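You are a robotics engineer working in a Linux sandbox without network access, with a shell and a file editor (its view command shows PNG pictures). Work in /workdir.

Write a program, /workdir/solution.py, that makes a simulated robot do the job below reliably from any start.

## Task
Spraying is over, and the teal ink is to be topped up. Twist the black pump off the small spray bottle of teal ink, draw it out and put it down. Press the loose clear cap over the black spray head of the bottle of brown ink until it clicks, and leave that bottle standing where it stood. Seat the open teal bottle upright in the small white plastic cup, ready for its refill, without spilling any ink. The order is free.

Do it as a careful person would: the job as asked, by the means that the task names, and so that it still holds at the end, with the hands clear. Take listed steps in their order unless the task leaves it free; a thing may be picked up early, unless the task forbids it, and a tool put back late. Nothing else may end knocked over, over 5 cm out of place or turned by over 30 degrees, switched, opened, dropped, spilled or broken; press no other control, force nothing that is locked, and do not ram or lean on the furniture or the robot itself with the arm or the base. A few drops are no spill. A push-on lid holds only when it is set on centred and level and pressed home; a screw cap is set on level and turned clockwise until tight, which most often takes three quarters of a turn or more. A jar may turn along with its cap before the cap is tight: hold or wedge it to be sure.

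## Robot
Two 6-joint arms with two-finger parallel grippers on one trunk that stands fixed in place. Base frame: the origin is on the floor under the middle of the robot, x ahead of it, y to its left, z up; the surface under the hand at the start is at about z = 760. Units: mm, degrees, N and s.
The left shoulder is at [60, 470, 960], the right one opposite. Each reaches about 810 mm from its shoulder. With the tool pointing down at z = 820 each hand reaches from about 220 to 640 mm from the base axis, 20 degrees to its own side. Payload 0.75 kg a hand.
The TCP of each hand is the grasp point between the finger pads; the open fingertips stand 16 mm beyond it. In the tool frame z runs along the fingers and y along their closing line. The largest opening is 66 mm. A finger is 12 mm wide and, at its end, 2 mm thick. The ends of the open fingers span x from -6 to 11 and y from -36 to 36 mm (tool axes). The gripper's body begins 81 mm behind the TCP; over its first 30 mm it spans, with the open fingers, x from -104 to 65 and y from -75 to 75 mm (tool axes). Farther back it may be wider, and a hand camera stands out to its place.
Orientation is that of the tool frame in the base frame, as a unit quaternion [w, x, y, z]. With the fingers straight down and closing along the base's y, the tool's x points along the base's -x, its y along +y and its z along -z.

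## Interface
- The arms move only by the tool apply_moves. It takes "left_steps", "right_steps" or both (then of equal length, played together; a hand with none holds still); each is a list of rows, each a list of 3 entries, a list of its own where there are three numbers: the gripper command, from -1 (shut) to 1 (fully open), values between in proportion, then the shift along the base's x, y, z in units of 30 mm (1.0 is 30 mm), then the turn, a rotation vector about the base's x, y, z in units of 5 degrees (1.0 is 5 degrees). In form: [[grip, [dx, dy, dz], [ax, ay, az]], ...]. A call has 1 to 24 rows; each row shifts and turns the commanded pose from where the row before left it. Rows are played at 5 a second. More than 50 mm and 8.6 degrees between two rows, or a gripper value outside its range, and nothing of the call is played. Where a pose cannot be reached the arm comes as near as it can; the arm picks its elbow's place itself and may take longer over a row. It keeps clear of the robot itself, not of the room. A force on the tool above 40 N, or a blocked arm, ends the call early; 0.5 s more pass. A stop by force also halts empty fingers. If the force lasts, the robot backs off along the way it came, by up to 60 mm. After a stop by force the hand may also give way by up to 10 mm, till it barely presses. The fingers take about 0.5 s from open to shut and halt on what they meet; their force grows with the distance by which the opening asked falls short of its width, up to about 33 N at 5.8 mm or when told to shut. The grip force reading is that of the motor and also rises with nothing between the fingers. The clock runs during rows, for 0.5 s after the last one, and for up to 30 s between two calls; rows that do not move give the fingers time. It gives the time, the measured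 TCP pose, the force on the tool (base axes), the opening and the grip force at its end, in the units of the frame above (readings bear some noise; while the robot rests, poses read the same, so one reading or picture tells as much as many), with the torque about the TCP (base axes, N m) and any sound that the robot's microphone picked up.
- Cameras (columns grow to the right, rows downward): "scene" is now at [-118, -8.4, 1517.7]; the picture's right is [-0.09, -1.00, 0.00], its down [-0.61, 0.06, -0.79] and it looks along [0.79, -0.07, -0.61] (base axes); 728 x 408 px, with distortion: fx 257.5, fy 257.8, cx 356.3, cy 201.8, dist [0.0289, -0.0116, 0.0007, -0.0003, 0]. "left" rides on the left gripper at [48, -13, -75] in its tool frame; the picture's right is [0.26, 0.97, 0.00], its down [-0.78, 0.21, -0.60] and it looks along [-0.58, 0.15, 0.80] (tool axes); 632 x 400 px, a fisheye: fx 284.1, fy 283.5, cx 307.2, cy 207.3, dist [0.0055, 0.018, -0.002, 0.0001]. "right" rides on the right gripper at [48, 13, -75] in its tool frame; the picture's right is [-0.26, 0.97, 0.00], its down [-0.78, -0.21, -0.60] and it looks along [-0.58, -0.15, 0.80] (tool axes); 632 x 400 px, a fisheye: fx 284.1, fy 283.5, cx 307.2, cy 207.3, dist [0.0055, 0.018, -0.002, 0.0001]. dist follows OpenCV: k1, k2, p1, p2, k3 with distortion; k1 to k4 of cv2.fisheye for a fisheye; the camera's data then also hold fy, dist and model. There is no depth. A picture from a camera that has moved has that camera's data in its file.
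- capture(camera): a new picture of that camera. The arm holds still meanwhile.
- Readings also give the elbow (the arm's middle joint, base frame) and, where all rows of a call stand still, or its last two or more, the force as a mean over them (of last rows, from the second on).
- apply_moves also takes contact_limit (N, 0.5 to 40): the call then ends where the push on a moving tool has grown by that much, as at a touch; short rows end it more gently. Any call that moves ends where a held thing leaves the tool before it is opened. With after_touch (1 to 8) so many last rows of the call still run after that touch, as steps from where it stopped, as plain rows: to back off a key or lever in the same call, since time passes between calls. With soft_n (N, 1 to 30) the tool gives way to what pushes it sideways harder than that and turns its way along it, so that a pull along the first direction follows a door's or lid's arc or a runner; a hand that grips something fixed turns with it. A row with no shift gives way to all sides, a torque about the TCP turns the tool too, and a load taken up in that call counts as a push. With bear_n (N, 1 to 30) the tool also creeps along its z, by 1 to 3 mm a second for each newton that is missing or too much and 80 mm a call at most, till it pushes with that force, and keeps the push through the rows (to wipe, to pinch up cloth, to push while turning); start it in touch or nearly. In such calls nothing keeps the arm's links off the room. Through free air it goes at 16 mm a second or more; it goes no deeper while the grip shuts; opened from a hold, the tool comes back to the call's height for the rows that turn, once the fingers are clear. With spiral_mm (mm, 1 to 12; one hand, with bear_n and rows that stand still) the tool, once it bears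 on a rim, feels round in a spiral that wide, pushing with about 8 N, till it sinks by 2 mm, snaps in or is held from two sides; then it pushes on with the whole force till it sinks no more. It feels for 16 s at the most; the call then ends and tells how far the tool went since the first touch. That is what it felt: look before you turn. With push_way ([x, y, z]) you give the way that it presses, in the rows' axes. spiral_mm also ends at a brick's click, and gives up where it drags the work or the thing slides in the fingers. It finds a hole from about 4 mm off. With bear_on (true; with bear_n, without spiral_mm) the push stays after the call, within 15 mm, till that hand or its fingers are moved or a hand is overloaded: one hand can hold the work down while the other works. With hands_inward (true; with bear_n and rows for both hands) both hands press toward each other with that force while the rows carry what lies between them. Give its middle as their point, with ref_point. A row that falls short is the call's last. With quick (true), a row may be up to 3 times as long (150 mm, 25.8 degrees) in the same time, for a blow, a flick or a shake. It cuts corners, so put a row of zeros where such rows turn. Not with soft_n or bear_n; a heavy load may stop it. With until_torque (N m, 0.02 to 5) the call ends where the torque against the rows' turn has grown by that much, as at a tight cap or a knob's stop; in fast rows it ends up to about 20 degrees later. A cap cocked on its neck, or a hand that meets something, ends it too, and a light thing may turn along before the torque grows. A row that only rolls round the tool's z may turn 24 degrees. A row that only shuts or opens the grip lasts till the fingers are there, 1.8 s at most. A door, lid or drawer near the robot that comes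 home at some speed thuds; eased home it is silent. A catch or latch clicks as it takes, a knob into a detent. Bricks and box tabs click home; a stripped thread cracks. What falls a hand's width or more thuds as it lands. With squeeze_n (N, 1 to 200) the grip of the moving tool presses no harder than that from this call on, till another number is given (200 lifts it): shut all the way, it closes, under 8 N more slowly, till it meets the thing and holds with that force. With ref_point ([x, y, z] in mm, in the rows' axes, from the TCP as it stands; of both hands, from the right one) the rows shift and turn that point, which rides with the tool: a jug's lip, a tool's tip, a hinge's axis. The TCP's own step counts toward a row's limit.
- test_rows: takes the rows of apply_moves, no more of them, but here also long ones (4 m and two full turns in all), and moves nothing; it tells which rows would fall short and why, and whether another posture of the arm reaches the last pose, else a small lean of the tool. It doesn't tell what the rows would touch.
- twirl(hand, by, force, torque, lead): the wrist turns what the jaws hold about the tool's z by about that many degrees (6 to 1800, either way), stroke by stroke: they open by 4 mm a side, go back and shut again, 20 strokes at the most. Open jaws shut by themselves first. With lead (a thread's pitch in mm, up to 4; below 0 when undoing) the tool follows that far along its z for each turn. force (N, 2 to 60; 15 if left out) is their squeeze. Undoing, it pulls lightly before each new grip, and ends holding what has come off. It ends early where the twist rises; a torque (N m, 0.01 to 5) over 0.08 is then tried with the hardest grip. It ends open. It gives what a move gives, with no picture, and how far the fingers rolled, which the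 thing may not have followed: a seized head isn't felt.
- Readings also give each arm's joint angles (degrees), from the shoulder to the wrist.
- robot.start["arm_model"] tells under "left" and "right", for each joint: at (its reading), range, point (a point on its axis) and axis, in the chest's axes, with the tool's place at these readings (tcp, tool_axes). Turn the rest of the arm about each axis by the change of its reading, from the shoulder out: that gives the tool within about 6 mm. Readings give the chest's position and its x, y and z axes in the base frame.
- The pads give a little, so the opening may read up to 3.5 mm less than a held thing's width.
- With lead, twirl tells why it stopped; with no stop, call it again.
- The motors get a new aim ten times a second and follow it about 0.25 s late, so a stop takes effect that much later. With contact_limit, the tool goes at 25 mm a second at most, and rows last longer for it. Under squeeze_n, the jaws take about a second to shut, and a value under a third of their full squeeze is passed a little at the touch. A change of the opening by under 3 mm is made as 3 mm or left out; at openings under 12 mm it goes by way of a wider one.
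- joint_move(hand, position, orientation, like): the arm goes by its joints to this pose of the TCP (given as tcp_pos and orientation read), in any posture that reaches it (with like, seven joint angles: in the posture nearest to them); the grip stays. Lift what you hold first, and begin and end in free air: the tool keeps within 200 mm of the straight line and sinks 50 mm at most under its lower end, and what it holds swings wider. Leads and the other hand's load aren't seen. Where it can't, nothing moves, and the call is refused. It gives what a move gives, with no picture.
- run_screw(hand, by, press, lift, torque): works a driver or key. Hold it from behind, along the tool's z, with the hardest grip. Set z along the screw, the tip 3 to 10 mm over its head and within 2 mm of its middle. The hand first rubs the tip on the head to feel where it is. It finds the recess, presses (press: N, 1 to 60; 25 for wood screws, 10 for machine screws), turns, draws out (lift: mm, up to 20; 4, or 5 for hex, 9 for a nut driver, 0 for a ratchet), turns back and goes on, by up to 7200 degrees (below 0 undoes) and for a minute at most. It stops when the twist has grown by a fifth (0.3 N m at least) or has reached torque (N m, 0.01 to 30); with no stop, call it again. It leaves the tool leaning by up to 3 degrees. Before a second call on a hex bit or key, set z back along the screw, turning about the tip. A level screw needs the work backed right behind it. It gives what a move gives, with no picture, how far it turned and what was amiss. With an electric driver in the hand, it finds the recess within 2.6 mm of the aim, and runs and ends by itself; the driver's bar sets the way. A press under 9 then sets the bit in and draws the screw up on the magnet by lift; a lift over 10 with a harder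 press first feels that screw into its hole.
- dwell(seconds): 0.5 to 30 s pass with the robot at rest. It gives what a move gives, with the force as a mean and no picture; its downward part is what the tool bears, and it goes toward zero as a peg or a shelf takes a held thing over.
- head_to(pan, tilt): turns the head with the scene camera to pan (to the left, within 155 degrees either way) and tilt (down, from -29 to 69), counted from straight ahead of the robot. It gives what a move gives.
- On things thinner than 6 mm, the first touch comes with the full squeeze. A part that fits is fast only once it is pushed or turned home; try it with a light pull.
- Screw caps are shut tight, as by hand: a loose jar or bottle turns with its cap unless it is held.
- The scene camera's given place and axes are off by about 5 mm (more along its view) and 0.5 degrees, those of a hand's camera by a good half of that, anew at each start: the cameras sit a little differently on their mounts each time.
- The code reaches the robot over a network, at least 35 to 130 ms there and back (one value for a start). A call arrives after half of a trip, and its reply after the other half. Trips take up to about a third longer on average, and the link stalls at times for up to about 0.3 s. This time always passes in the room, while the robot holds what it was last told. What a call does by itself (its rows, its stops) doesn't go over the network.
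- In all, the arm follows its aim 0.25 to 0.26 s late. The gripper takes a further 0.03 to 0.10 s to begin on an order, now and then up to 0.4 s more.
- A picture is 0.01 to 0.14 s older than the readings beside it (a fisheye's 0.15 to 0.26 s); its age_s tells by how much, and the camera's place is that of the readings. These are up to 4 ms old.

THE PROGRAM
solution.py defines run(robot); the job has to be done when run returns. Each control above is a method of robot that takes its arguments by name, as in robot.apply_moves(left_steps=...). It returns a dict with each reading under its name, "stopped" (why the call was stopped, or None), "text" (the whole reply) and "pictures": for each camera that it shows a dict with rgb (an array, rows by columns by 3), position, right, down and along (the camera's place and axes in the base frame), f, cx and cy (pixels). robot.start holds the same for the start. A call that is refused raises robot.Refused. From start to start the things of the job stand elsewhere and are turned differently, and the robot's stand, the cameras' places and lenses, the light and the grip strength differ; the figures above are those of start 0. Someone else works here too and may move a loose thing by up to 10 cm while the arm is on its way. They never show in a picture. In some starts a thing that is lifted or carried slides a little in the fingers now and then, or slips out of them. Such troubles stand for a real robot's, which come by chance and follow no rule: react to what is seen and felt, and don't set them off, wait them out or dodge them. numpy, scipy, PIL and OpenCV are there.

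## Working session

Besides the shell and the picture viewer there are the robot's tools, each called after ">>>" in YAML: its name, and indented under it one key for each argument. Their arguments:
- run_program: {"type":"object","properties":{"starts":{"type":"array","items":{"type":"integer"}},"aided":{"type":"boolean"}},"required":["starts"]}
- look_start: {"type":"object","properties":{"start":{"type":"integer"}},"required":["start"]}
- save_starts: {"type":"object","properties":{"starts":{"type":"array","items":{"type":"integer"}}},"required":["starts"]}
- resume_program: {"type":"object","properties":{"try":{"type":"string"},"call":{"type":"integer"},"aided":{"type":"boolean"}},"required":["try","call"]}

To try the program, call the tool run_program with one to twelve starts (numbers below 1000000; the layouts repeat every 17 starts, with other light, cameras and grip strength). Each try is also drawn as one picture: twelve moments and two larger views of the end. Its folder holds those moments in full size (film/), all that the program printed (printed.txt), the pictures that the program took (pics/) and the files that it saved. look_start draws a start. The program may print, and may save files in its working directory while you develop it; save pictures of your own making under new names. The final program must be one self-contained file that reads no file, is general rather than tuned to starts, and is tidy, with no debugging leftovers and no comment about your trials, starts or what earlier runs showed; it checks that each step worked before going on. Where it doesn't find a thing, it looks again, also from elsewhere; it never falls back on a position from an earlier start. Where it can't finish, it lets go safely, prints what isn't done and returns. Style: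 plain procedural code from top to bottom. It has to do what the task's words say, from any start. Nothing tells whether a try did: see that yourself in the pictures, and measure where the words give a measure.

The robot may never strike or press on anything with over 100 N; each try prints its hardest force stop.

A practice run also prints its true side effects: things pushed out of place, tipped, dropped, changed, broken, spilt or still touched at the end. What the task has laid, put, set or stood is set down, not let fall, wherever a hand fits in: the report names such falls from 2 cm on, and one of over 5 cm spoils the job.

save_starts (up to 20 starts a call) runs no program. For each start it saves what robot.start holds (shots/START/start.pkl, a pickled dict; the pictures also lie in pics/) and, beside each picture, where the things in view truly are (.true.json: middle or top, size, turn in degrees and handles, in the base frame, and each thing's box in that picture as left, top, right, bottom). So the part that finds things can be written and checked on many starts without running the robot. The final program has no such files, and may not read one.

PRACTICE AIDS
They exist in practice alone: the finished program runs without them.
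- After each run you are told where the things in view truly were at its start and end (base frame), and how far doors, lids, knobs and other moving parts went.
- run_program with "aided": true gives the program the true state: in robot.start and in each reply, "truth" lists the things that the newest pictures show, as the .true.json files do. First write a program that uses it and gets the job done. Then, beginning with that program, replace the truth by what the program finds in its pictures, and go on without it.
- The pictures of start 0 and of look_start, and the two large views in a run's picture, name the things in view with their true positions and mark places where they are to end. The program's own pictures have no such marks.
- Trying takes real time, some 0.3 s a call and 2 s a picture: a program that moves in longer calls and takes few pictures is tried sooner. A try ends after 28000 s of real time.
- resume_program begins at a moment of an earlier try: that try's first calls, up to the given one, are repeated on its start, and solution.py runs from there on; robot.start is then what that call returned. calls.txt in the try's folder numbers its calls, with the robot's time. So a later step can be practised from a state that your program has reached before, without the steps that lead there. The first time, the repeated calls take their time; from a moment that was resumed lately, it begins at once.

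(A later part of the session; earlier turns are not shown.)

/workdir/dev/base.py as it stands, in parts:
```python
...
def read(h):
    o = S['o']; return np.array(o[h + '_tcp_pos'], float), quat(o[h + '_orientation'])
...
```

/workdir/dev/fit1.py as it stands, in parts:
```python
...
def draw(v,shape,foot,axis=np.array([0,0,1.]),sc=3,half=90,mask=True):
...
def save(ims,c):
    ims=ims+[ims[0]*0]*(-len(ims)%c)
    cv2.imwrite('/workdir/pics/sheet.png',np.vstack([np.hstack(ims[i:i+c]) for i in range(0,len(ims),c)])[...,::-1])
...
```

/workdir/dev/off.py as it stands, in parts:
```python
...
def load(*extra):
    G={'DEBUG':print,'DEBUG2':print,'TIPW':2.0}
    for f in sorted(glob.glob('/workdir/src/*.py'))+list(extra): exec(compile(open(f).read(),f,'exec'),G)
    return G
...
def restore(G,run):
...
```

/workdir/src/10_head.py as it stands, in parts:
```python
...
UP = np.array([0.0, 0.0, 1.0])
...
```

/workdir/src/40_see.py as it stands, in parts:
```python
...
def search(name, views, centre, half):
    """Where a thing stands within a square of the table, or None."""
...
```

View /workdir/pics/o.png

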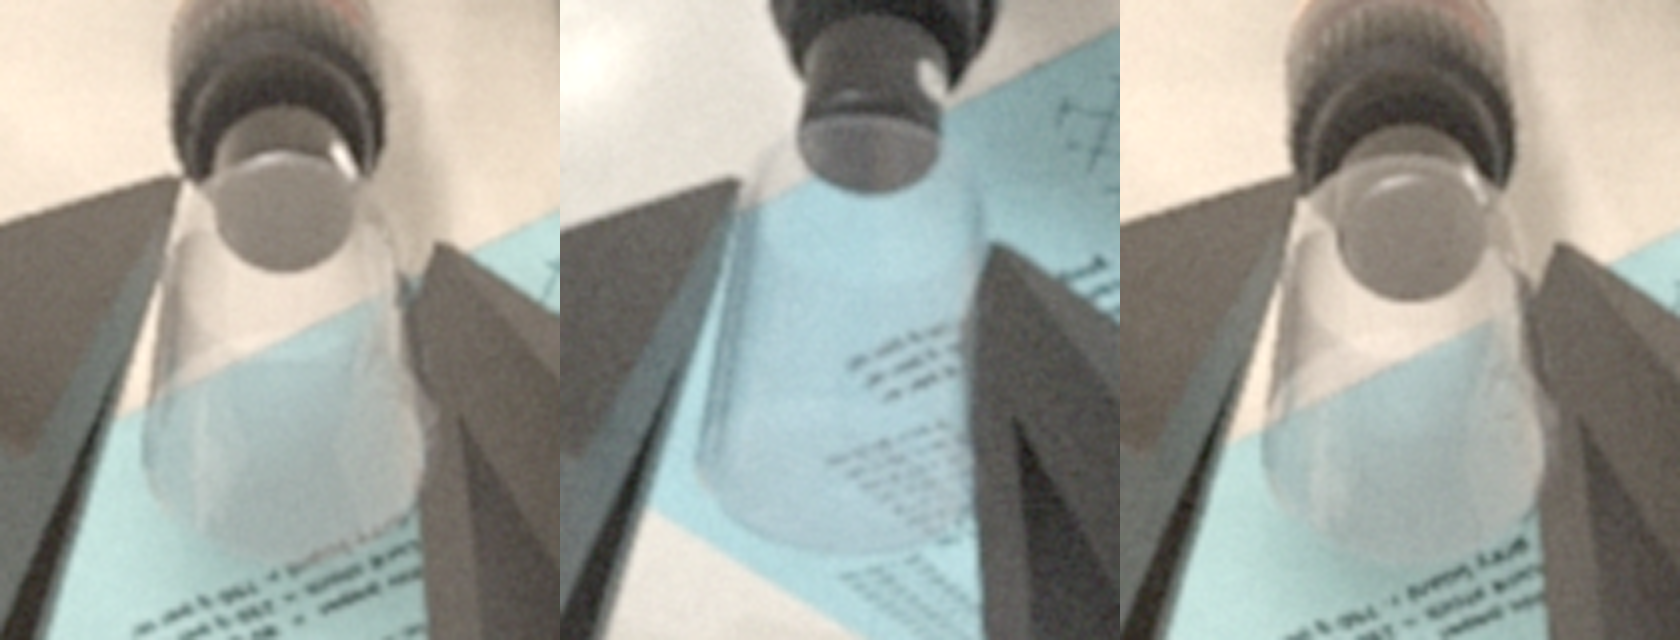

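```bash
cd /workdir/dev; cat > capb.py <<'E'
from off import *
import re
G=load(); S=G['SHAPES']; UP=G['UP']
for r in sys.argv[1:]:
    L,views,truth=restore(G,'/workdir/runs/'+r); lines=open('/workdir/runs/%s/fine.txt'%r).read().split('\n')
    for k,l in enumerate(lines):
        m=re.match(r'\[\d+ #(\d+)\] (both|locate cap) \[([^\]]*)\]',l)
        if not m: continue
        v=[v for v in views if v['i']==int(m[1])-1][0]; b=np.array(m[3].split(),float); h=v['camera']
        p,a=G['true_pose'](h,v['q']); way=G['unit'](np.cross(a[:,1],UP)); side=np.cross(UP,way); W=np.array([way,side,UP])
        T=v['truth']; tb=np.array(T['brown ink mister']['centre'])-37*UP; tc=np.array(T['brown ink mister clear overcap']['centre'])-15.5*UP
        if m[2]=='locate cap':
            f3,_,s=G['fit_shape']([v],S['cap'],b,shifts=2*np.eye(3))
            print(r,m[1],'cap on table: est-true',W@(b-tc),'3d-est',W@(f3-b),'tcp-est',W@(p-b)); continue
        c=np.array(re.search(r'\[([^\]]*)\] [\d.]+$',[x for x in lines[:k] if 'held cap' in x][-1])[1].split(),float)
        vv={key:v[key] for key in ('picture','rgb','place')}|{'mask':np.ones_like(v['grey'])}
        cf,_,s=G['fit_shape']([vv],S['held cap'],c,shifts=[1.5*way,1*side])
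        top=np.array(G['arc'](104.8,6.8,100,260,-1,15)+G['wall'](95,103,7,1,count=4))
        hf,_,s2=G['fit_shape']([v],top,b,shifts=[1.5*way,1*side])
        print(r,m[1],'brown est-true',W@(b-tb),'cap est-true',W@(c-tc),'| capfit',(W@(cf-c))[:2],'%.2f'%s,'headfit',(W@(hf-b))[:2],'%.2f'%s2,'tcp-cap',W@(p-c))
E
python3 capb.py 024_start3 024_start6 024_start22 024_start29
```

```text
024_start3 85 cap on table: est-true [5.1  2.35 0.5 ] 3d-est [ 0.41 -0.   -0.43] tcp-est [-65.7   -1.99 137.21]
024_start3 92 cap on table: est-true [4.78 2.37 0.5 ] 3d-est [ 3.21 -0.28 -0.73] tcp-est [ 0.44 -0.41 21.74]
024_start3 109 brown est-true [ 7.77  3.6  -0.53] cap est-true [5.13 3.35 0.95] | capfit [0.53 0.21] 0.87 headfit [-1.31  0.34] 2.03 tcp-cap [ 0.46 -0.01 21.91]
024_start3 122 brown est-true [ 8.15  3.2  -0.71] cap est-true [5.62 3.51 1.21] | capfit [0.56 0.25] 0.84 headfit [-1.2   0.29] 2.33 tcp-cap [ 0.45 -0.06 21.91]
024_start6 85 cap on table: est-true [ 1.09 -1.91  0.5 ] 3d-est [-0.36  0.03  1.4 ] tcp-est [ -7.95   0.7  139.45]
024_start6 92 cap on table: est-true [ 0.58 -2.16  0.5 ] 3d-est [ 0.1   0.03 -0.12] tcp-est [-0.05  1.61 21.54]
024_start6 113 brown est-true [ 0.73 -1.9  -0.15] cap est-true [-0.18 -1.66 -0.39] | capfit [ 1.14 -0.06] 1.00 headfit [-0.28 -0.25] 1.04 tcp-cap [ 0.13  0.01 22.65]
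024_start6 119 brown est-true [ 0.5  -2.03  0.05] cap est-true [-0.01 -2.61 -0.19] | capfit [ 1.13 -0.38] 0.92 headfit [-0.65 -0.67] 1.14 tcp-cap [ 0.12 -0.07 22.65]
024_start22 85 cap on table: est-true [ 1.27 -1.83  0.5 ] 3d-est [-0.04 -0.01  0.08] tcp-est [  3.04  -0.34 140.01]
024_start22 90 cap on table: est-true [ 1.33 -1.98  0.5 ] 3d-est [ 2.42  0.   -3.01] tcp-est [-0.54  0.9  21.23]
024_start22 108 brown est-true [ 1.36 -2.83 -0.4 ] cap est-true [ 0.53 -2.69 -0.02] | capfit [1.35 0.32] 0.80 headfit [-0.92 -0.78] 0.96 tcp-cap [ 0.62 -0.07 21.46]
024_start22 123 brown est-true [ 1.39 -2.79 -0.42] cap est-true [-0.15 -2.94 -0.44] | capfit [0.64 0.2 ] 0.77 headfit [-0.53 -0.44] 1.05 tcp-cap [ 1.08 -0.22 21.44]
024_start22 163 cap on table: est-true [ 2.02 -0.33 -0.5 ] 3d-est [-0.04 -0.02  0.03] tcp-est [ 0.93 -0.39 55.53]
024_start22 182 cap on table: est-true [ 1.81 -0.3  -0.5 ] 3d-est [-0.17 -0.05  0.69] tcp-est [  0.36   0.63 140.23]
024_start22 186 cap on table: est-true [ 1.52 -0.48 -0.5 ] 3d-est [ 0.18  0.15 -0.93] tcp-est [ 0.66  0.23 21.3 ]
024_start22 203 brown est-true [ 2.24 -1.81 -0.69] cap est-true [ 1.38 -2.53  0.1 ] | capfit [0.75 0.54] 0.79 headfit [-0.41 -0.48] 0.78 tcp-cap [ 1.21 -0.01 21.5 ]
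024_start22 218 brown est-true [ 2.23 -1.96 -0.91] cap est-true [ 0.48 -1.9   0.62] | capfit [ 1.09 -0.09] 0.78 headfit [-0.36 -0.22] 0.97 tcp-cap [ 1.7  -0.03 21.47]
024_start22 252 cap on table: est-true [ 1.7  -0.91 -0.5 ] 3d-est [ 0.15  0.07 -0.29] tcp-est [ 1.14 -0.09 55.21]
024_start22 271 cap on table: est-true [ 1.78 -0.81 -0.5 ] 3d-est [-0.12 -0.04  0.76] tcp-est [  1.11  -1.25 139.92]
024_start22 277 cap on table: est-true [ 1.64 -1.04 -0.5 ] 3d-est [ 0.02  0.   -0.32] tcp-est [-0.07  0.43 20.99]
024_start22 294 brown est-true [ 2.28 -2.04 -0.67] cap est-true [ 1.18 -2.58  2.27] | capfit [-0.72  0.36] 0.66 headfit [-0.44 -1.21] 0.64 tcp-cap [ 0.34  0.03 21.15]
024_start22 312 brown est-true [ 2.43 -2.29 -0.5 ] cap est-true [ 0.83 -2.87  2.31] | capfit [-1.17 -0.08] 0.70 headfit [-0.96 -0.82] 1.51 tcp-cap [ 0.88  0.03 21.14]
024_start29 85 cap on table: est-true [3.31 3.02 0.5 ] 3d-est [ 0.36  0.06 -0.56] tcp-est [-27.7   -0.43 140.51]
024_start29 89 cap on table: est-true [3.02 3.16 0.5 ] 3d-est [-0.88 -0.16  0.75] tcp-est [ 1.7   0.15 22.48]
024_start29 112 brown est-true [3.49 3.7  0.29] cap est-true [2.   3.13 0.48] | capfit [1.01 0.88] 0.94 headfit [-1.1 -0.4] 1.75 tcp-cap [ 0.14  0.07 21.75]
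024_start29 120 brown est-true [3.43 3.6  0.38] cap est-true [2.1  3.45 0.89] | capfit [ 0.75 -0.03] 0.91 headfit [-1.12 -0.39] 1.54 tcp-cap [ 0.4   0.09 21.74]
024_start29 154 cap on table: est-true [ 2.1   3.53 -0.5 ] 3d-est [-0.24 -0.04  0.26] tcp-est [-5.1  -0.23 53.31]
024_start29 173 cap on table: est-true [ 1.06 -5.9  -0.5 ] 3d-est [ 0.29  0.01 -0.69] tcp-est [-24.79   2.22 140.36]
024_start29 178 cap on table: est-true [ 0.04 -5.23 -0.5 ] 3d-est [ 0.56  0.04 -0.73] tcp-est [ 1.6  -1.66 21.45]
024_start29 199 brown est-true [ 1.77 -5.02 -0.33] cap est-true [ 0.04 -4.2   0.31] | capfit [ 1.35 -0.34] 0.68 headfit [-0.86  0.55] 1.39 tcp-cap [-0.36  0.01 22.63]
024_start29 210 brown est-true [ 1.53 -4.71 -0.31] cap est-true [-0.04 -4.14 -0.43] | capfit [1.08 0.18] 0.97 headfit [-0.93  0.11] 1.30 tcp-cap [-0.07  0.04 22.62]
```

```bash
cd /workdir; sed -n '/relay/,$p' runs/024_start6/fine.txt | grep -v -E "moved|settle" | cut -c1-200 | awk 'NR<200' | grep -v "^.*truth \[\]" | sed 's/\.0,/,/g; s/\.0\]/]/g' | head -120
```

```text
[184 #173] relay 24.674118880091694 left [30, 0] [570.39 469.16 760.  ]
[191 #179] locate teal [687.42 471.52 760.  ] [-0.96  1.36  0.  ] 1.62
[191 #179]    truth [('teal', [686, 474, 797], 0, -45.0)]
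[196 #183] locate teal [686.55 471.85 760.  ] [-0.87  0.33  0.  ] 1.83
[196 #183]    truth [('teal', [686, 474, 797], 0, -45.0)]
[198 #184] left pose [685.96 471.92 841.26] F [-2.9, -0.4, 0.1] T [-0.04, -0.41, 0.02] w 25.9 gf 22.2 e [-0.    1.55  0.51 -0.    0.12 -0.2 ]
[202 #188] held teal slid -0.4 across -0.1 turned 0.4 1.88 -0.5 [685.14 471.98 769.99] 25.9
[202 #188]    truth [('teal', [684, 474, 807], 1, -45.0)]
[205 #192] held teal slid -0.4 across -0.1 turned 0.4 1.77 0.0 [683.41 471.52 782.54] 25.9
[205 #192]    truth [('teal', [683, 474, 820], 0, -45.0)]
[210 #196] held teal slid -0.1 across 0.0 turned 0.1 1.78 0.0 [568.65 469.41 782.  ] 25.9
[210 #196]    truth [('teal', [568, 471, 820], 0, -45.0)]
[215 #200] left pose [568.62 469.07 841.26] F [1.6, -0.8, 10.7] T [0.13, 0.63, 0.01] w 25.9 gf 22.4 e [ 0.03 -0.36 -0.05 -0.25  0.38  0.35]
[221 #206] locate teal [568.78 469.22 760.  ] [-1.6   0.06  0.  ] 1.4
[221 #206]    truth [('teal', [568, 471, 797], 0, -45.0)]
[232 #215] locate teal [569.53 468.41 760.  ] [ 0.75 -0.81  0.  ] 0.85
[232 #215]    truth [('teal', [568, 471, 797], 0, -45.0)]
[238 #221] locate teal [569.03 468.82 760.  ] [-0.5   0.41  0.  ] 1.14
[238 #221]    truth [('teal', [568, 471, 797], 0, -45.0)]
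[242 #225] left pose [568.82 468.99 843.13] F [7.4, 0.1, -0.1] T [0.08, 0.39, -0.01] w 25.9 gf 22.9 e [-0.02  1.43  0.5  -0.01 -0.1   0.  ]
[246 #229] held teal slid -9.8 across -0.1 turned 0.0 1.55 -10.0 [569.55 469.34 762.48] 25.6
[246 #229]    truth [('teal', [568, 472, 800], 0, -45.0)]
[247 #230] left pose [569.88 469.87 851.73] F [5.5, 1.6, 11.3] T [-0.13, 0.58, -0.01] w 25.6 gf 21.4 e [-0.02 -0.01 -0.2  -0.28  0.25 -0.  ]
[250 #234] locate teal [569.24 470.85 760.  ] [0.2  1.71 0.  ] 1.15
[250 #234]    truth [('teal', [568, 473, 797], 0, -46.0)]
[253 #238] locate teal [569.1  470.82 760.  ] [-0.14 -0.03  0.  ] 1.23
[253 #238]    truth [('teal', [568, 473, 797], 0, -46.0)]
[256 #239] left pose [570.55 471.09 843.75] F [-5.5, 0.9, 0.5] T [-0.07, -0.25, -0.04] w 25.9 gf 22.2 e [ 0.    1.49  0.28 -0.2  -0.01 -0.  ]
[259 #243] held teal slid -0.2 across -0.1 turned 0.1 1.6 0.0 [569.8  472.07 771.04] 25.9
[259 #243]    truth [('teal', [569, 474, 809], 0, -46.0)]
[259 #243] meeting (np.float64(36.01007390659039), 7, array([300., 140., 940.]))
[265 #247] held teal slid -0.1 across 0.3 turned 0.2 1.65 0.0 [569.76 472.35 939.26] 25.9
[265 #247]    truth [('teal', [569, 474, 977], 0, -46.0)]
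[277 #252] held teal slid 0.1 across 0.1 turned 0.1 1.94 0.0 [300.07 139.56 939.18] 25.9
[277 #252]    truth [('teal', [300, 142, 978], 1, -99.0)]
[280 #256] held teal slid 0.0 across 0.0 turned 0.0 1.91 0.0 [300.42 139.83 939.18] 25.9
[280 #256]    truth [('teal', [301, 142, 978], 1, -99.0)]
[289 #262] right sees [305.29 147.38 942.98] [4.86 7.55 3.81] [0.05 0.   1.  ] 1.2123480348042683
[293 #266] right sees [305.14 146.16 942.83] [-0.15 -1.22 -0.15] [0.05 0.   1.  ] 1.055686816520258
[297 #271] right sees [306.96 144.57 942.64] [ 1.83 -1.59 -0.2 ] [0.02 0.   1.  ] 1.1209332670411758
[300 #272] right pose [307.15 146.71 963.92] F [1.5, 2.4, 0.4] T [-0.09, -0.1, -0.02] w 25.9 gf 22.4 e [-0.    1.43  0.4  -0.1  -0.29 -0.3 ]
[301 #274] held body slid 0.0 across 0.0 turned 0.0 0.61 -1.0 [306.25 144.54 942.76] 25.9
[301 #274]    truth [('body', [300, 142, 978], 1, -99.0)]
[301 #274] gap [-10.78  -4.9   -3.  ]
[301 #274] CHECKPOINT 3 call 273
[302 #276] held body slid 0.0 across 0.0 turned 0.0 0.66 -1.0 [306.17 144.56 942.76] 25.9
[302 #276]    truth [('body', [300, 142, 979], 1, -99.0)]
[310 #280] left pose [ 300.48  138.74 1024.33] F [1.8, -0.9, 0.6] T [0.14, 0.22, 0.01] w 25.6 gf 23.1 e [-0.01  1.12  0.33 -0.1  -0.01  0.  ]
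[319 #283] stroke 1.8381647660183944
[319 #283]    truth [('teal', [300, 139, 980], 4, -82.0), ('pump', [300, 140, 991], 4, 141.0)]
[319 #283] left pose [ 300.29  139.1  1026.87] F [5.5, -8.8, -6.2] T [0.3, 0.18, -0.04] w 25.3 gf 22.5 e [-0.1   2.87  0.58  0.2  -0.02 -0.5 ]
[319 #283] right pose [306.31 146.92 964.92] F [-0.5, 0, -0.3] T [-0.47, -0.34, -0.13] w 24.3 gf 25.5 e [ 0.01  1.37  0.33 -0.41 -0.2  -0.9 ]
[320 #285] held body slid 0.0 across 0.0 turned 0.0 0.72 -0.5 [305.75 144.86 944.2 ] 24.3
[320 #285]    truth [('body', [300, 139, 980], 4, -82.0)]
[332 #290] left pose [ 301.17  139.05 1027.99] F [0.8, -0.5, -0.4] T [0.26, 0.08, 0.01] w 26.2 gf 22.9 e [-0.07  1.12  0.34 -0.09 -0.12  0.3 ]
[340 #293] stroke 7.665848257638572
[340 #293]    truth [('teal', [301, 139, 981], 4, -82.0), ('pump', [303, 141, 999], 4, 22.0)]
[340 #293] left pose [ 300.68  139.72 1035.57] F [2.7, -6.6, -2.1] T [0.36, 0.18, -0.03] w 26.2 gf 23.1 e [-0.12  2.26  0.6   0.29 -0.   -0.  ]
[340 #293] right pose [306.68 146.93 965.65] F [-0.5, 0.2, 0.6] T [-0.05, -0.07, 0.07] w 24.3 gf 25.7 e [-0.    1.34  0.3  -0.3  -0.2  -0.1 ]
[341 #295] held body slid 0.0 across 0.0 turned 0.0 0.74 -0.5 [305.8  144.81 944.4 ] 24.3
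[341 #295]    truth [('body', [301, 139, 981], 4, -82.0)]
[354 #302] left pose [ 298.33  139.3  1025.13] F [5.2, -6.7, 3.9] T [0.26, 0.24, 0.02] w 25.9 gf 22.1 e [ 0.03  1.09  0.31 -0.09 -0.07  0.3 ]
[363 #305] stroke 8.419760684186258
[363 #305]    truth [('teal', [299, 130, 983], 12, -33.0), ('pump', [299, 135, 1002], 6, -111.0)]
[363 #305] left pose [ 298.13  138.2  1034.28] F [0.7, -2, -5.5] T [0.04, -0.08, 0.04] w 25.3 gf 20.0 e [-0.11  2.27  0.48  0.19  0.06 -0.  ]
[363 #305] right pose [304.59 147.66 966.29] F [0, 0.9, -0.2] T [0.08, -0.09, 0.14] w 22.7 gf 19.6 e [ 0.16  1.31  0.28 -0.39 -0.1  -0.2 ]
[370 #309] held pump slid 2.5 across -2.6 turned 0.8 1.13 -2.0 [ 300.17  133.68 1040.23] 25.3
[370 #309]    truth [('pump', [300, 135, 1089], 6, -111.0)]
[371 #311] held body slid 0.0 across 0.0 turned 0.0 0.2 0.0 [304.39 145.32 944.86] 22.7
[371 #311]    truth [('body', [300, 130, 983], 12, -33.0)]
[371 #311]    truth [('teal', [300, 130, 983], 12, -33.0), ('pump', [300, 135, 1089], 6, -111.0)]
[371 #311] CHECKPOINT 4 call 310
[371 #311] pump spot 5.332775818518176 1494 [591.39 427.16 760.  ] [ 0.44  0.63 -0.64]
[389 #319] held pump slid -0.2 across -3.0 turned 2.3 1.92 0.5 [612.05 456.45 785.62] 25.0
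[389 #319]    truth [('pump', [591, 428, 815], 48, -124.0)]
[397 #324] left pose [579.81 403.11 782.93] F [-8.1, 3.7, 0.6] T [-0.08, -0.07, -0.13] w 25.3 gf 7.5 e [-0.04  1.39  0.17  0.4   0.07 -0.3 ]
[408 #331]    truth [('pump', [585, 428, 775], 92, -32.0)]
[408 #331] CHECKPOINT 5 call 330
[410 #333] held body slid 0.0 across 0.0 turned 0.0 0.15 0.0 [305.91 144.91 944.77] 22.4
[410 #333]    truth [('body', [301, 129, 983], 12, -34.0)]
[427 #344] left pose [ 295.71  139.11 1002.6 ] F [2.3, -5.1, 0.7] T [-0.05, -0.17, 0.02] w 25.0 gf 23.1 e [ 0.19  1.13  0.47  0.2  -0.1  -0.1 ]
[440 #353] held body slid 0.0 across 0.0 turned 0.0 0.01 -2.0 [293.75 139.64 942.59] 25.0
[440 #353]    truth [('body', [303, 130, 983], 12, -34.0)]
[440 #353]    truth [('teal', [303, 130, 983], 12, -34.0)]
[440 #353] CHECKPOINT 6 call 352
[440 #353] cup costs [0. 0. 0. 0. 0. 0. 0. 0. 0.]
[457 #359] held body slid 0.0 across 0.0 turned 0.0 -0.15 -1.5 [387.85 761.83 943.14] 24.6
[457 #359]    truth [('body', [397, 770, 984], 11, 62.0)]
[463 #363] locate cup [389.42 760.46 760.  ] [ 1.04 -0.7   0.  ] 1.98
[463 #363]    truth [('cup', [387, 762, 788], 0, -15.0)]
[463 #363] held body slid 0.0 across 0.0 turned 0.0 0.2 -2.0 [389.39 760.29 838.58] 24.6
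[463 #363]    truth [('body', [398, 769, 880], 11, 62.0)]
[467 #367] locate cup [390.65 760.7  760.  ] [1.23 0.24 0.  ] 0.74
[467 #367]    truth [('cup', [392, 765, 791], 9, -15.0)]
[467 #367] held body slid 0.0 across 0.0 turned 0.0 0.05 -2.0 [389.27 759.86 799.52] 23.4
[467 #367]    truth [('body', [399, 770, 841], 13, 58.0)]
[470 #369] TROUBLE the left hand has met something on its way down
[470 #369]    truth [('teal', [400, 773, 823], 10, 58.0), ('brown', [580, 580, 797], 0, -45.0), ('cap', [580, 580, 856], 0, -51.0), ('cup', [396, 769, 793], 19, -17.0), ('pump'
[470 #369] cup costs [0. 0. 0. 0. 0. 0. 0. 0. 0.]
[475 #373] held body slid -18.0 across -0.0 turned 0.0 -0.09 -18.0 [390.84 764.99 876.03] 23.4
[475 #373]    truth [('body', [400, 774, 936], 10, 58.0)]
[478 #377] held body slid 0.0 across 0.0 turned 0.0 0.04 -2.0 [390.69 760.36 894.  ] 23.4
[478 #377]    truth [('body', [400, 770, 953], 10, 58.0)]
[482 #381] locate cup [402.58 769.43 760.  ] [11.94  8.73  0.  ] 1.89
[482 #381]    truth [('cup', [401, 771, 788], 0, -18.0)]
[482 #381] held body slid -24.5 across 0.0 turned 0.0 0.15 -24.5 [390.83 760.58 814.98] 23.4
[482 #381]    truth [('body', [400, 771, 899], 9, 58.0)]
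[487 #386] locate cup [403.55 769.58 760.  ] [0.96 0.15 0.  ] 1.97
[487 #386]    truth [('cup', [401, 771, 788], 0, -18.0)]
[487 #386] held body slid -30.0 across 0.0 turned 0.0 0.49 -30.0 [403.44 769.93 768.73] 23.4
[487 #386]    truth [('body', [413, 780, 883], 10, 58.0)]
[488 #387] left pose [402.99 769.18 889.4 ] F [-7.4, -6, 0.1] T [0.16, -0.17, -0.02] w 23.4 gf 25.7 e [-0.08  0.41  0.39  0.01 -0.09 -0.17]
[494 #394] locate cup [405.28 779.94 760.  ] [ 1.73 10.36  0.  ] 1.89
[494 #394]    truth [('cup', [404, 782, 788], 0, -25.0)]
[494 #394] seated [-0.24  1.43  4.  ] 1.0938627351043244
[494 #394]    truth [('teal', [404, 785, 801], 0, 178.0), ('cup', [404, 782, 788], 0, -25.0)]
[494 #394] CHECKPOINT 7 call 393
```

```bash
cd /workdir/dev; grep -h calibration ../runs/024_start6/fine.txt -A5 | cut -c1-250; cat > rv.py <<'E'
from off import *
import cv2
G=load(); ims=[]
for spec in sys.argv[1:]:
    r,ii=spec.split(':'); L,views,truth=restore(G,'/workdir/runs/'+r)
    for i in ii.split(','):
        v=min(views,key=lambda v:abs(v['i']-int(i))); im=(255*(v['rgb']/255)**.7).astype(np.uint8)[...,::-1].copy()
        im=cv2.resize(im,(632,400)); cv2.putText(im,'%s %d %s'%(r,v['i'],v['camera']),(5,20),0,.6,(0,255,255),1); ims.append(im)
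c=min(3,len(ims)); ims+=[ims[0]*0]*(-len(ims)%c)
cv2.imwrite('/workdir/pics/o.png',np.vstack([np.hstack(ims[i:i+c]) for i in range(0,len(ims),c)]))
E
python3 rv.py 024_start6:261,270,273,310 024_start29:384 024_start3:266
```

```text
[65 #69] calibration {'left': 2551, 'right': 75, 'scene': 184} [[ 0.1   0.29 -0.56  0.31  0.54  1.99]
 [ 0.06  0.19  0.08 -0.56 -2.55  1.8 ]
 [ 0.91  2.3   0.97 -0.25  0.14 -0.03]
 [-2.16 -1.88  1.72  0.1  -0.12  0.23]
 [ 0.38 -0.5   0.17 -0.    0.14 -0.1 ]] median 0.1462112190938844 tips [-0.2 -0.1  0.3 -0.  -0.  -0.2 -0.1  0.2] [[[216.0, 119.8], [395.0, 163.0]], [[220.3, 177.5], [400.0, 133.6]]]
[65 #69] search brown [581.38702908 578.16046911 760.        ] 0.9504412132078889 0.08879397 next [0.95044121 0.64242584 0.03781428 0.03558009]
```

View /workdir/pics/o.png

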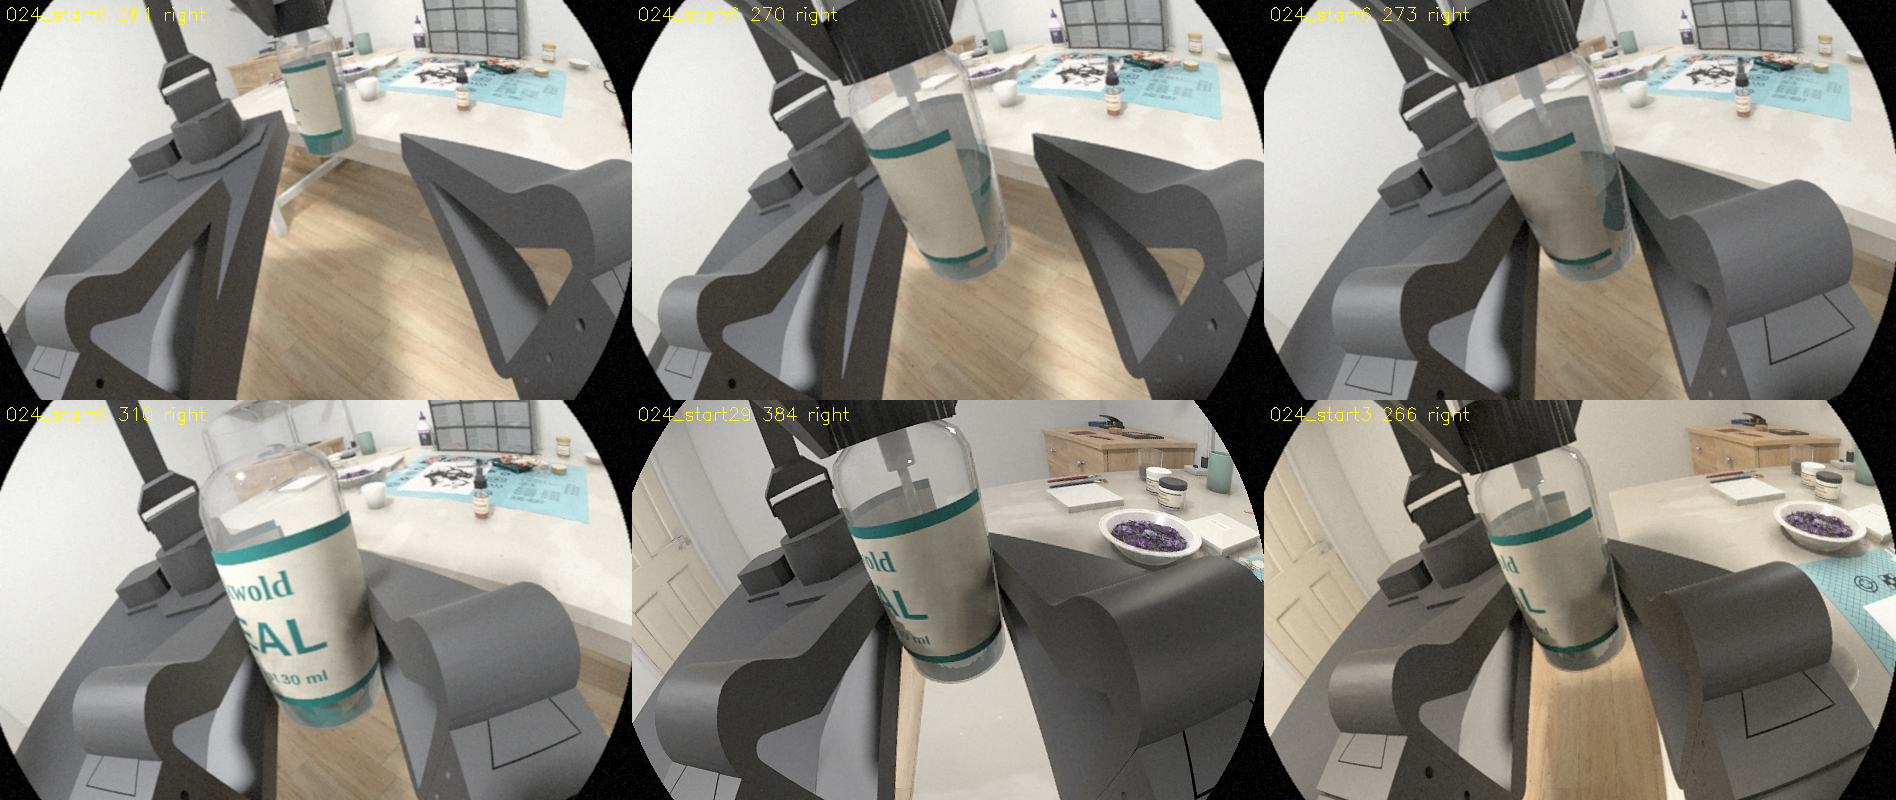

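```bash
cd /workdir; for r in runs/01[6-9]* runs/02*; do python3 - $r <<'E'
import sys,re,pickle,numpy as np,os
r=sys.argv[1]
if not os.path.exists(r+'/fine.txt'): sys.exit()
L=open(r+'/fine.txt').read().split('\n')
ws=[re.search(r' w ([\d.]+)',l)[1] for l in L if 'right pose' in l][-4:]
if os.path.exists(r+'/ck_3.pkl'):
    S=pickle.load(open(r+'/ck_3.pkl','rb')); print(r,ws,np.round(S['held']['right']['foot'],1),np.round(S['held']['right']['axis'],2),'fix',np.round(S['camera_fix']['right'],1),[re.search(r"\], (\d+), (\S+)\)",l).groups() for l in L if "truth [('body'" in l or "truth [('teal'" in l and 'pump' in l][-9:-4])
else: print(r,ws)
E
done; grep -h "left pose" runs/02[234]*/fine.txt | awk '{print $0}' | grep -o " w [0-9.]* gf [0-9.]*" | sort | uniq -c | sort -k3n | awk '{printf "%s:%s/%s ", $1,$3,$5}'
```

```text
runs/016_start0 []
runs/017_start0 ['26.2', '23.6', '25.8']
runs/018_start0 ['26.2']
runs/019_start0 ['26.2', '26.2', '25.3', '25.2']
runs/020_start0 ['19.7', '19.7', '19.7', '19.7']
runs/021_start0 ['25.2', '25.2', '25.2', '25.2']
runs/022_start1 ['26.2', '25.8', '25.7', '25.7']
runs/023_start12 ['26.3', '25.5', '24.8', '24.8'] [-20.3  -0.   -1.4] [ 1.    0.   -0.02] fix [ 0.5 -3.6 -2.6  0.1 -0.   0.2] [('0', '-46.0'), ('1', '-41.0'), ('1', '-41.0'), ('2', '-41.0'), ('95', '-174.0')]
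runs/023_start3 ['23.6']
runs/023_start5 ['25.9', '25.8', '25.8'] [-19.8   0.   -0.2] [ 1.    0.   -0.03] fix [ 1.7  0.1 -3.9  0.   0.   0.1] [('1', '-67.0'), ('2', '-67.0'), ('2', '-67.0'), ('2', '-67.0'), ('2', '-67.0')]
runs/023_start6 []
runs/024_start22 ['24.3', '22.4', '22.4'] [-22.   -0.   -0.6] [ 1.   -0.   -0.01] fix [-0.2  0.4  0.1  0.1 -0.1 -0.1] [('3', '-44.0'), ('4', '-44.0'), ('4', '-44.0'), ('4', '-44.0'), ('4', '-45.0')]
runs/024_start29 ['26.1', '25.4', '25.0', '25.0'] [-21.7   0.   -2.1] [ 1.    0.   -0.02] fix [-0.9 -0.7  9.9 -0.1 -0.1  0.1] [('0', '-55.0'), ('1', '-55.0'), ('1', '-55.0'), ('1', '-55.0'), ('1', '-55.0')]
runs/024_start3 ['26.0', '25.8', '25.6', '25.6'] [-20.7  -0.   -2.2] [ 1.    0.   -0.03] fix [-0.6  0.2 -0.5  0.   0.2  0.2] [('0', '-70.0'), ('1', '-70.0'), ('1', '-70.0'), ('1', '-70.0'), ('1', '-70.0')]
runs/024_start6 ['25.9', '24.3', '24.3', '22.7'] [-21.3  -0.   -1.9] [ 1.   -0.   -0.01] fix [-2.2 -1.9  1.7  0.1 -0.1  0.2] [('12', '-34.0'), ('11', '62.0'), ('11', '62.0'), ('13', '58.0'), ('10', '58.0')]
1:0.2/0.1 2:0.2/0.0 1:23.2/21.7 1:23.2/22.2 1:23.3/21.5 1:23.3/21.8 1:23.3/22.6 2:23.3/22.4 1:23.4/21.7 1:23.4/21.9 1:23.4/25.7 1:23.5/22.9 1:23.7/22.0 1:24.0/21.9 1:24.1/24.6 2:24.8/22.6 1:25.0/21.1 1:25.0/23.1 1:25.2/22.4 1:25.3/20.0 1:25.3/22.5 1:25.3/7.5 1:25.4/21.7 1:25.4/22.9 1:25.6/21.4 1:25.6/22.5 1:25.6/23.1 1:25.7/22.1 1:25.8/22.4 1:25.8/22.9 1:25.8/24.4 1:25.8/24.9 1:25.9/22.7 2:25.9/22.1 2:25.9/22.2 2:25.9/22.9 3:25.9/22.4 1:26.0/22.3 1:26.0/22.7 1:26.0/23.1 1:26.0/23.4 1:26.0/23.8 1:26.0/8.1 2:26.0/22.9 1:26.1/22.3 1:26.1/22.5 1:26.1/22.7 1:26.1/7.3 1:26.2/18.9 1:26.2/22.9 1:26.2/23.1 1:26.2/25.0 1:26.2/25.3 1:26.3/7.9 1:26.4/6.8 1:26.5/8.7 2:26.5/9.1 1:26.6/8.3 1:27.8/20.2 1:28.1/22.5 1:28.1/22.8 1:28.5/22.7 1:28.5/22.8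 1:28.5/23.0 1:28.7/16.2 1:28.8/22.6 1:28.9/17.9 1:29.0/22.4 1:29.0/22.5 1:29.0/22.7 
```

```bash
cd /workdir/dev; python3 - <<'E'
from off import *
import cv2
G=load(); L,views,truth=restore(G,'/workdir/runs/024_start6')
v=[v for v in views if v['i']==261][0]; st=G['state']
mount=G['mounted'](*st['mount']['right'],st['camera_fix']['right'])
sc=3; im=cv2.resize((255*(v['rgb']/255)**.55).astype(np.uint8)[...,::-1].copy(),None,fx=sc,fy=sc,interpolation=cv2.INTER_CUBIC)
for side in(-1,1):
  for x,col in ((8.6,(0,0,255)),(-6,(255,0,0))):
    for z in range(15,-50,-5):
        u=G['project'](v,np.array([x,side*33,z+.5]),mount); c=tuple(((u+.5)*sc).astype(int).tolist())
        cv2.circle(im,c,3,col,-1); cv2.putText(im,str(z),(c[0]+5,c[1]),0,.5,col,1)
cv2.imwrite('/workdir/pics/o.png',im[250:1200,350:1750])
E
```

```text
(no output)
```

View /workdir/pics/o.png

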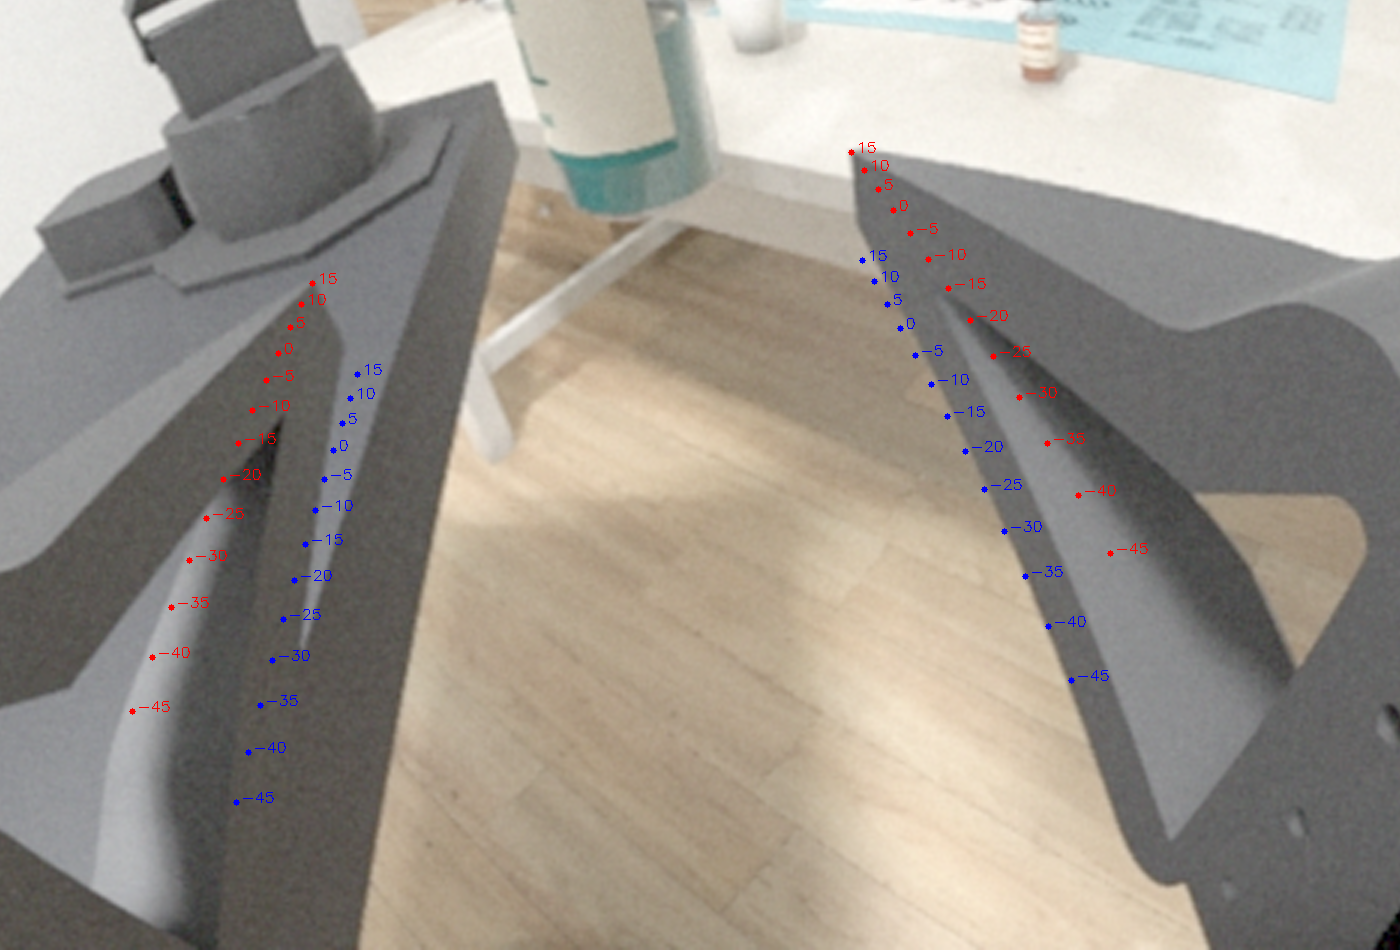

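```bash
cd /workdir; for r in runs/022* runs/023_start{5,12} runs/024*; do echo -n "$r: "; for n in cap teal pump body; do echo -n " | $n "; grep -h "held $n" $r/fine.txt | awk '{printf "%s ", $11}'; done; echo -n " | sees "; grep -h "right sees" $r/fine.txt | awk '{printf "%.2f ", $NF}'; echo; done
```

```text
runs/022_start1:  | cap 0.91 0.79 0.75 0.63 1.03  | teal 1.61 1.82 1.5 1.5  | pump  | body 1.04 1.18 1.22  | sees 1.64 1.61 1.54 
runs/023_start5:  | cap 1.09 0.96 0.83 1.08 0.52 0.73 0.93 1.15 0.72 1.24  | teal 1.71 1.61 1.72 1.71  | pump 1.35 1.73  | body 0.88 0.91 0.98 1.13 1.08 0.98 1.04 1.19 1.06  | sees 1.46 1.39 1.46 
runs/023_start12:  | cap 0.83 0.54 0.72 0.94  | teal 1.55 1.51 1.74 1.87 1.86 1.62 1.62  | pump 1.76 1.54  | body 1.22 1.23 1.01 1.37 1.3 1.16 1.06 1.14 1.35  | sees 1.62 1.64 1.72 
runs/024_start22:  | cap 0.9 0.77 0.61 0.76 0.58 0.91 0.61 0.9 0.96 0.8 0.54 0.67 0.48 0.76 0.56 0.89 1.05 0.94 0.83 0.81 0.8 1.05  | teal 1.76 1.55 1.83 1.74  | pump 1.31 1.58  | body 0.49 0.49 0.43 0.37 0.36 0.03 -0.09 1.22 1.33  | sees 1.48 1.42 0.82 
runs/024_start29:  | cap 0.76 0.4 0.79 0.71 0.74 0.77 0.68 0.75 0.99 0.92 0.62 0.57 0.74 0.62  | teal 1.5 1.39 1.67 1.68 1.64 1.47 1.47  | pump 1.76 1.65  | body 1.56 1.53 1.47 1.46 1.42 1.26 1.22 1.25 1.5  | sees 1.75 1.77 1.84 
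runs/024_start3:  | cap 0.88 0.71 1.15 0.92 0.85 0.72  | teal 1.79 1.78 1.35 1.56 1.47 1.54 1.56  | pump 1.74 1.66  | body 1.24 1.24 1.16 1.21 1.22 1.0 1.12 1.08 1.3  | sees 1.58 1.54 1.62 
runs/024_start6:  | cap 0.88 0.81 0.52 0.76 0.81 0.75  | teal 1.88 1.77 1.78 1.55 1.6 1.65 1.94 1.91  | pump 1.13 1.92  | body 0.61 0.66 0.72 0.74 0.2 0.15 0.01 -0.15 0.2 0.05 -0.09 0.04 0.15 0.49  | sees 1.21 1.06 1.12 
```

```bash
cd /workdir/dev; grep -E "right sees|held body|held teal.* 1.74" ../runs/024_start22/fine.txt | head -6 | cut -c1-170; cat > rb.py <<'E'
from fit1 import *
UP=G['UP']; ims=[]
for spec in sys.argv[1:]:
    r,ii=spec.split(':'); L,views,truth=restore(G,'/workdir/runs/'+r); lines=open('/workdir/runs/%s/fine.txt'%r).read().split('\n')
    for i in ii.split(','):
        v=min(views,key=lambda v:abs(v['i']+1-int(i)))
        l=[l for l in lines if '#%d]'%(v['i']+1) in l and ('right sees' in l or 'held body' in l)][0]
        f=np.array(re.findall(r'\[([^\]]*)\]',l)[1].split(),float)
        p,a=G['true_pose'](v['camera'],v['q'])
        ims.append(draw(v,G['SHAPES']['body'],f,sc=1.6,half=140,mask=True))
        leans=[np.radians(4)*np.r_[-30*w,w] for w in np.eye(3)[:2]]
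        g,ax,s=G['fit_shape']([v],G['SHAPES']['body'],f,UP,4*np.eye(3),leans)
        print(r,i,'was',a.T@(f-p),'now',a.T@(g-p),a.T@ax,'%.2f'%s,v['opening'])
        ims.append(draw(v,G['SHAPES']['body'],g,ax,sc=1.6,half=140,mask=True))
save(ims,4)
E
python3 rb.py 024_start22:404,410,413,440 024_start6:274,311
```

```text
[410 #391] held teal slid -0.0 across -0.1 turned 0.1 1.74 0.0 [300.42 140.32 940.68] 26.1
[419 #397] right sees [295.42 149.2  940.42] [-5.    8.87 -0.26] [-0. -0.  1.] 1.4818372949976926
[423 #401] right sees [295.48 147.93 940.62] [ 0.06 -1.27  0.2 ] [ 0. -0.  1.] 1.4175171223328746
[430 #410] right sees [295.6  146.76 940.54] [ 0.12 -1.16 -0.07] [ 0.01 -0.    1.  ] 0.8219906085521029
[434 #413] held body slid 0.0 across 0.0 turned 0.0 0.49 -1.5 [297.09 147.07 940.58] 24.3
[435 #415] held body slid 0.0 across 0.0 turned 0.0 0.49 -1.5 [297.1  147.08 940.66] 24.3
024_start22 404 was [-18.24  -0.43  34.05] now [-18.95  -0.52  32.58] [1.   0.   0.03] 1.59 66.0
024_start22 410 was [-21.44   0.08  -1.28] now [-22.44   0.52  -5.27] [1.   0.   0.03] 1.71 66.0
024_start22 413 was [-21.98  -0.    -0.63] now [-22.77  -1.81  -5.29] [ 1.   -0.01  0.02] 1.10 24.3Traceback (most recent call last):
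  File "/workdir/dev/rb.py", line 7, in <module>
    l=[l for l in lines if '#%d]'%(v['i']+1) in l and ('right sees' in l or 'held body' in l)][0]
      ~~~~~~~~~~~~~~~~~~~~~~~~~~~~~~~~~~~~~~~~~~~~~~~~~~~~~~~~~~~~~~~~~~~~~~~~~~~~~~~~~~~~~~~~^^^
IndexError: list index out of range
```

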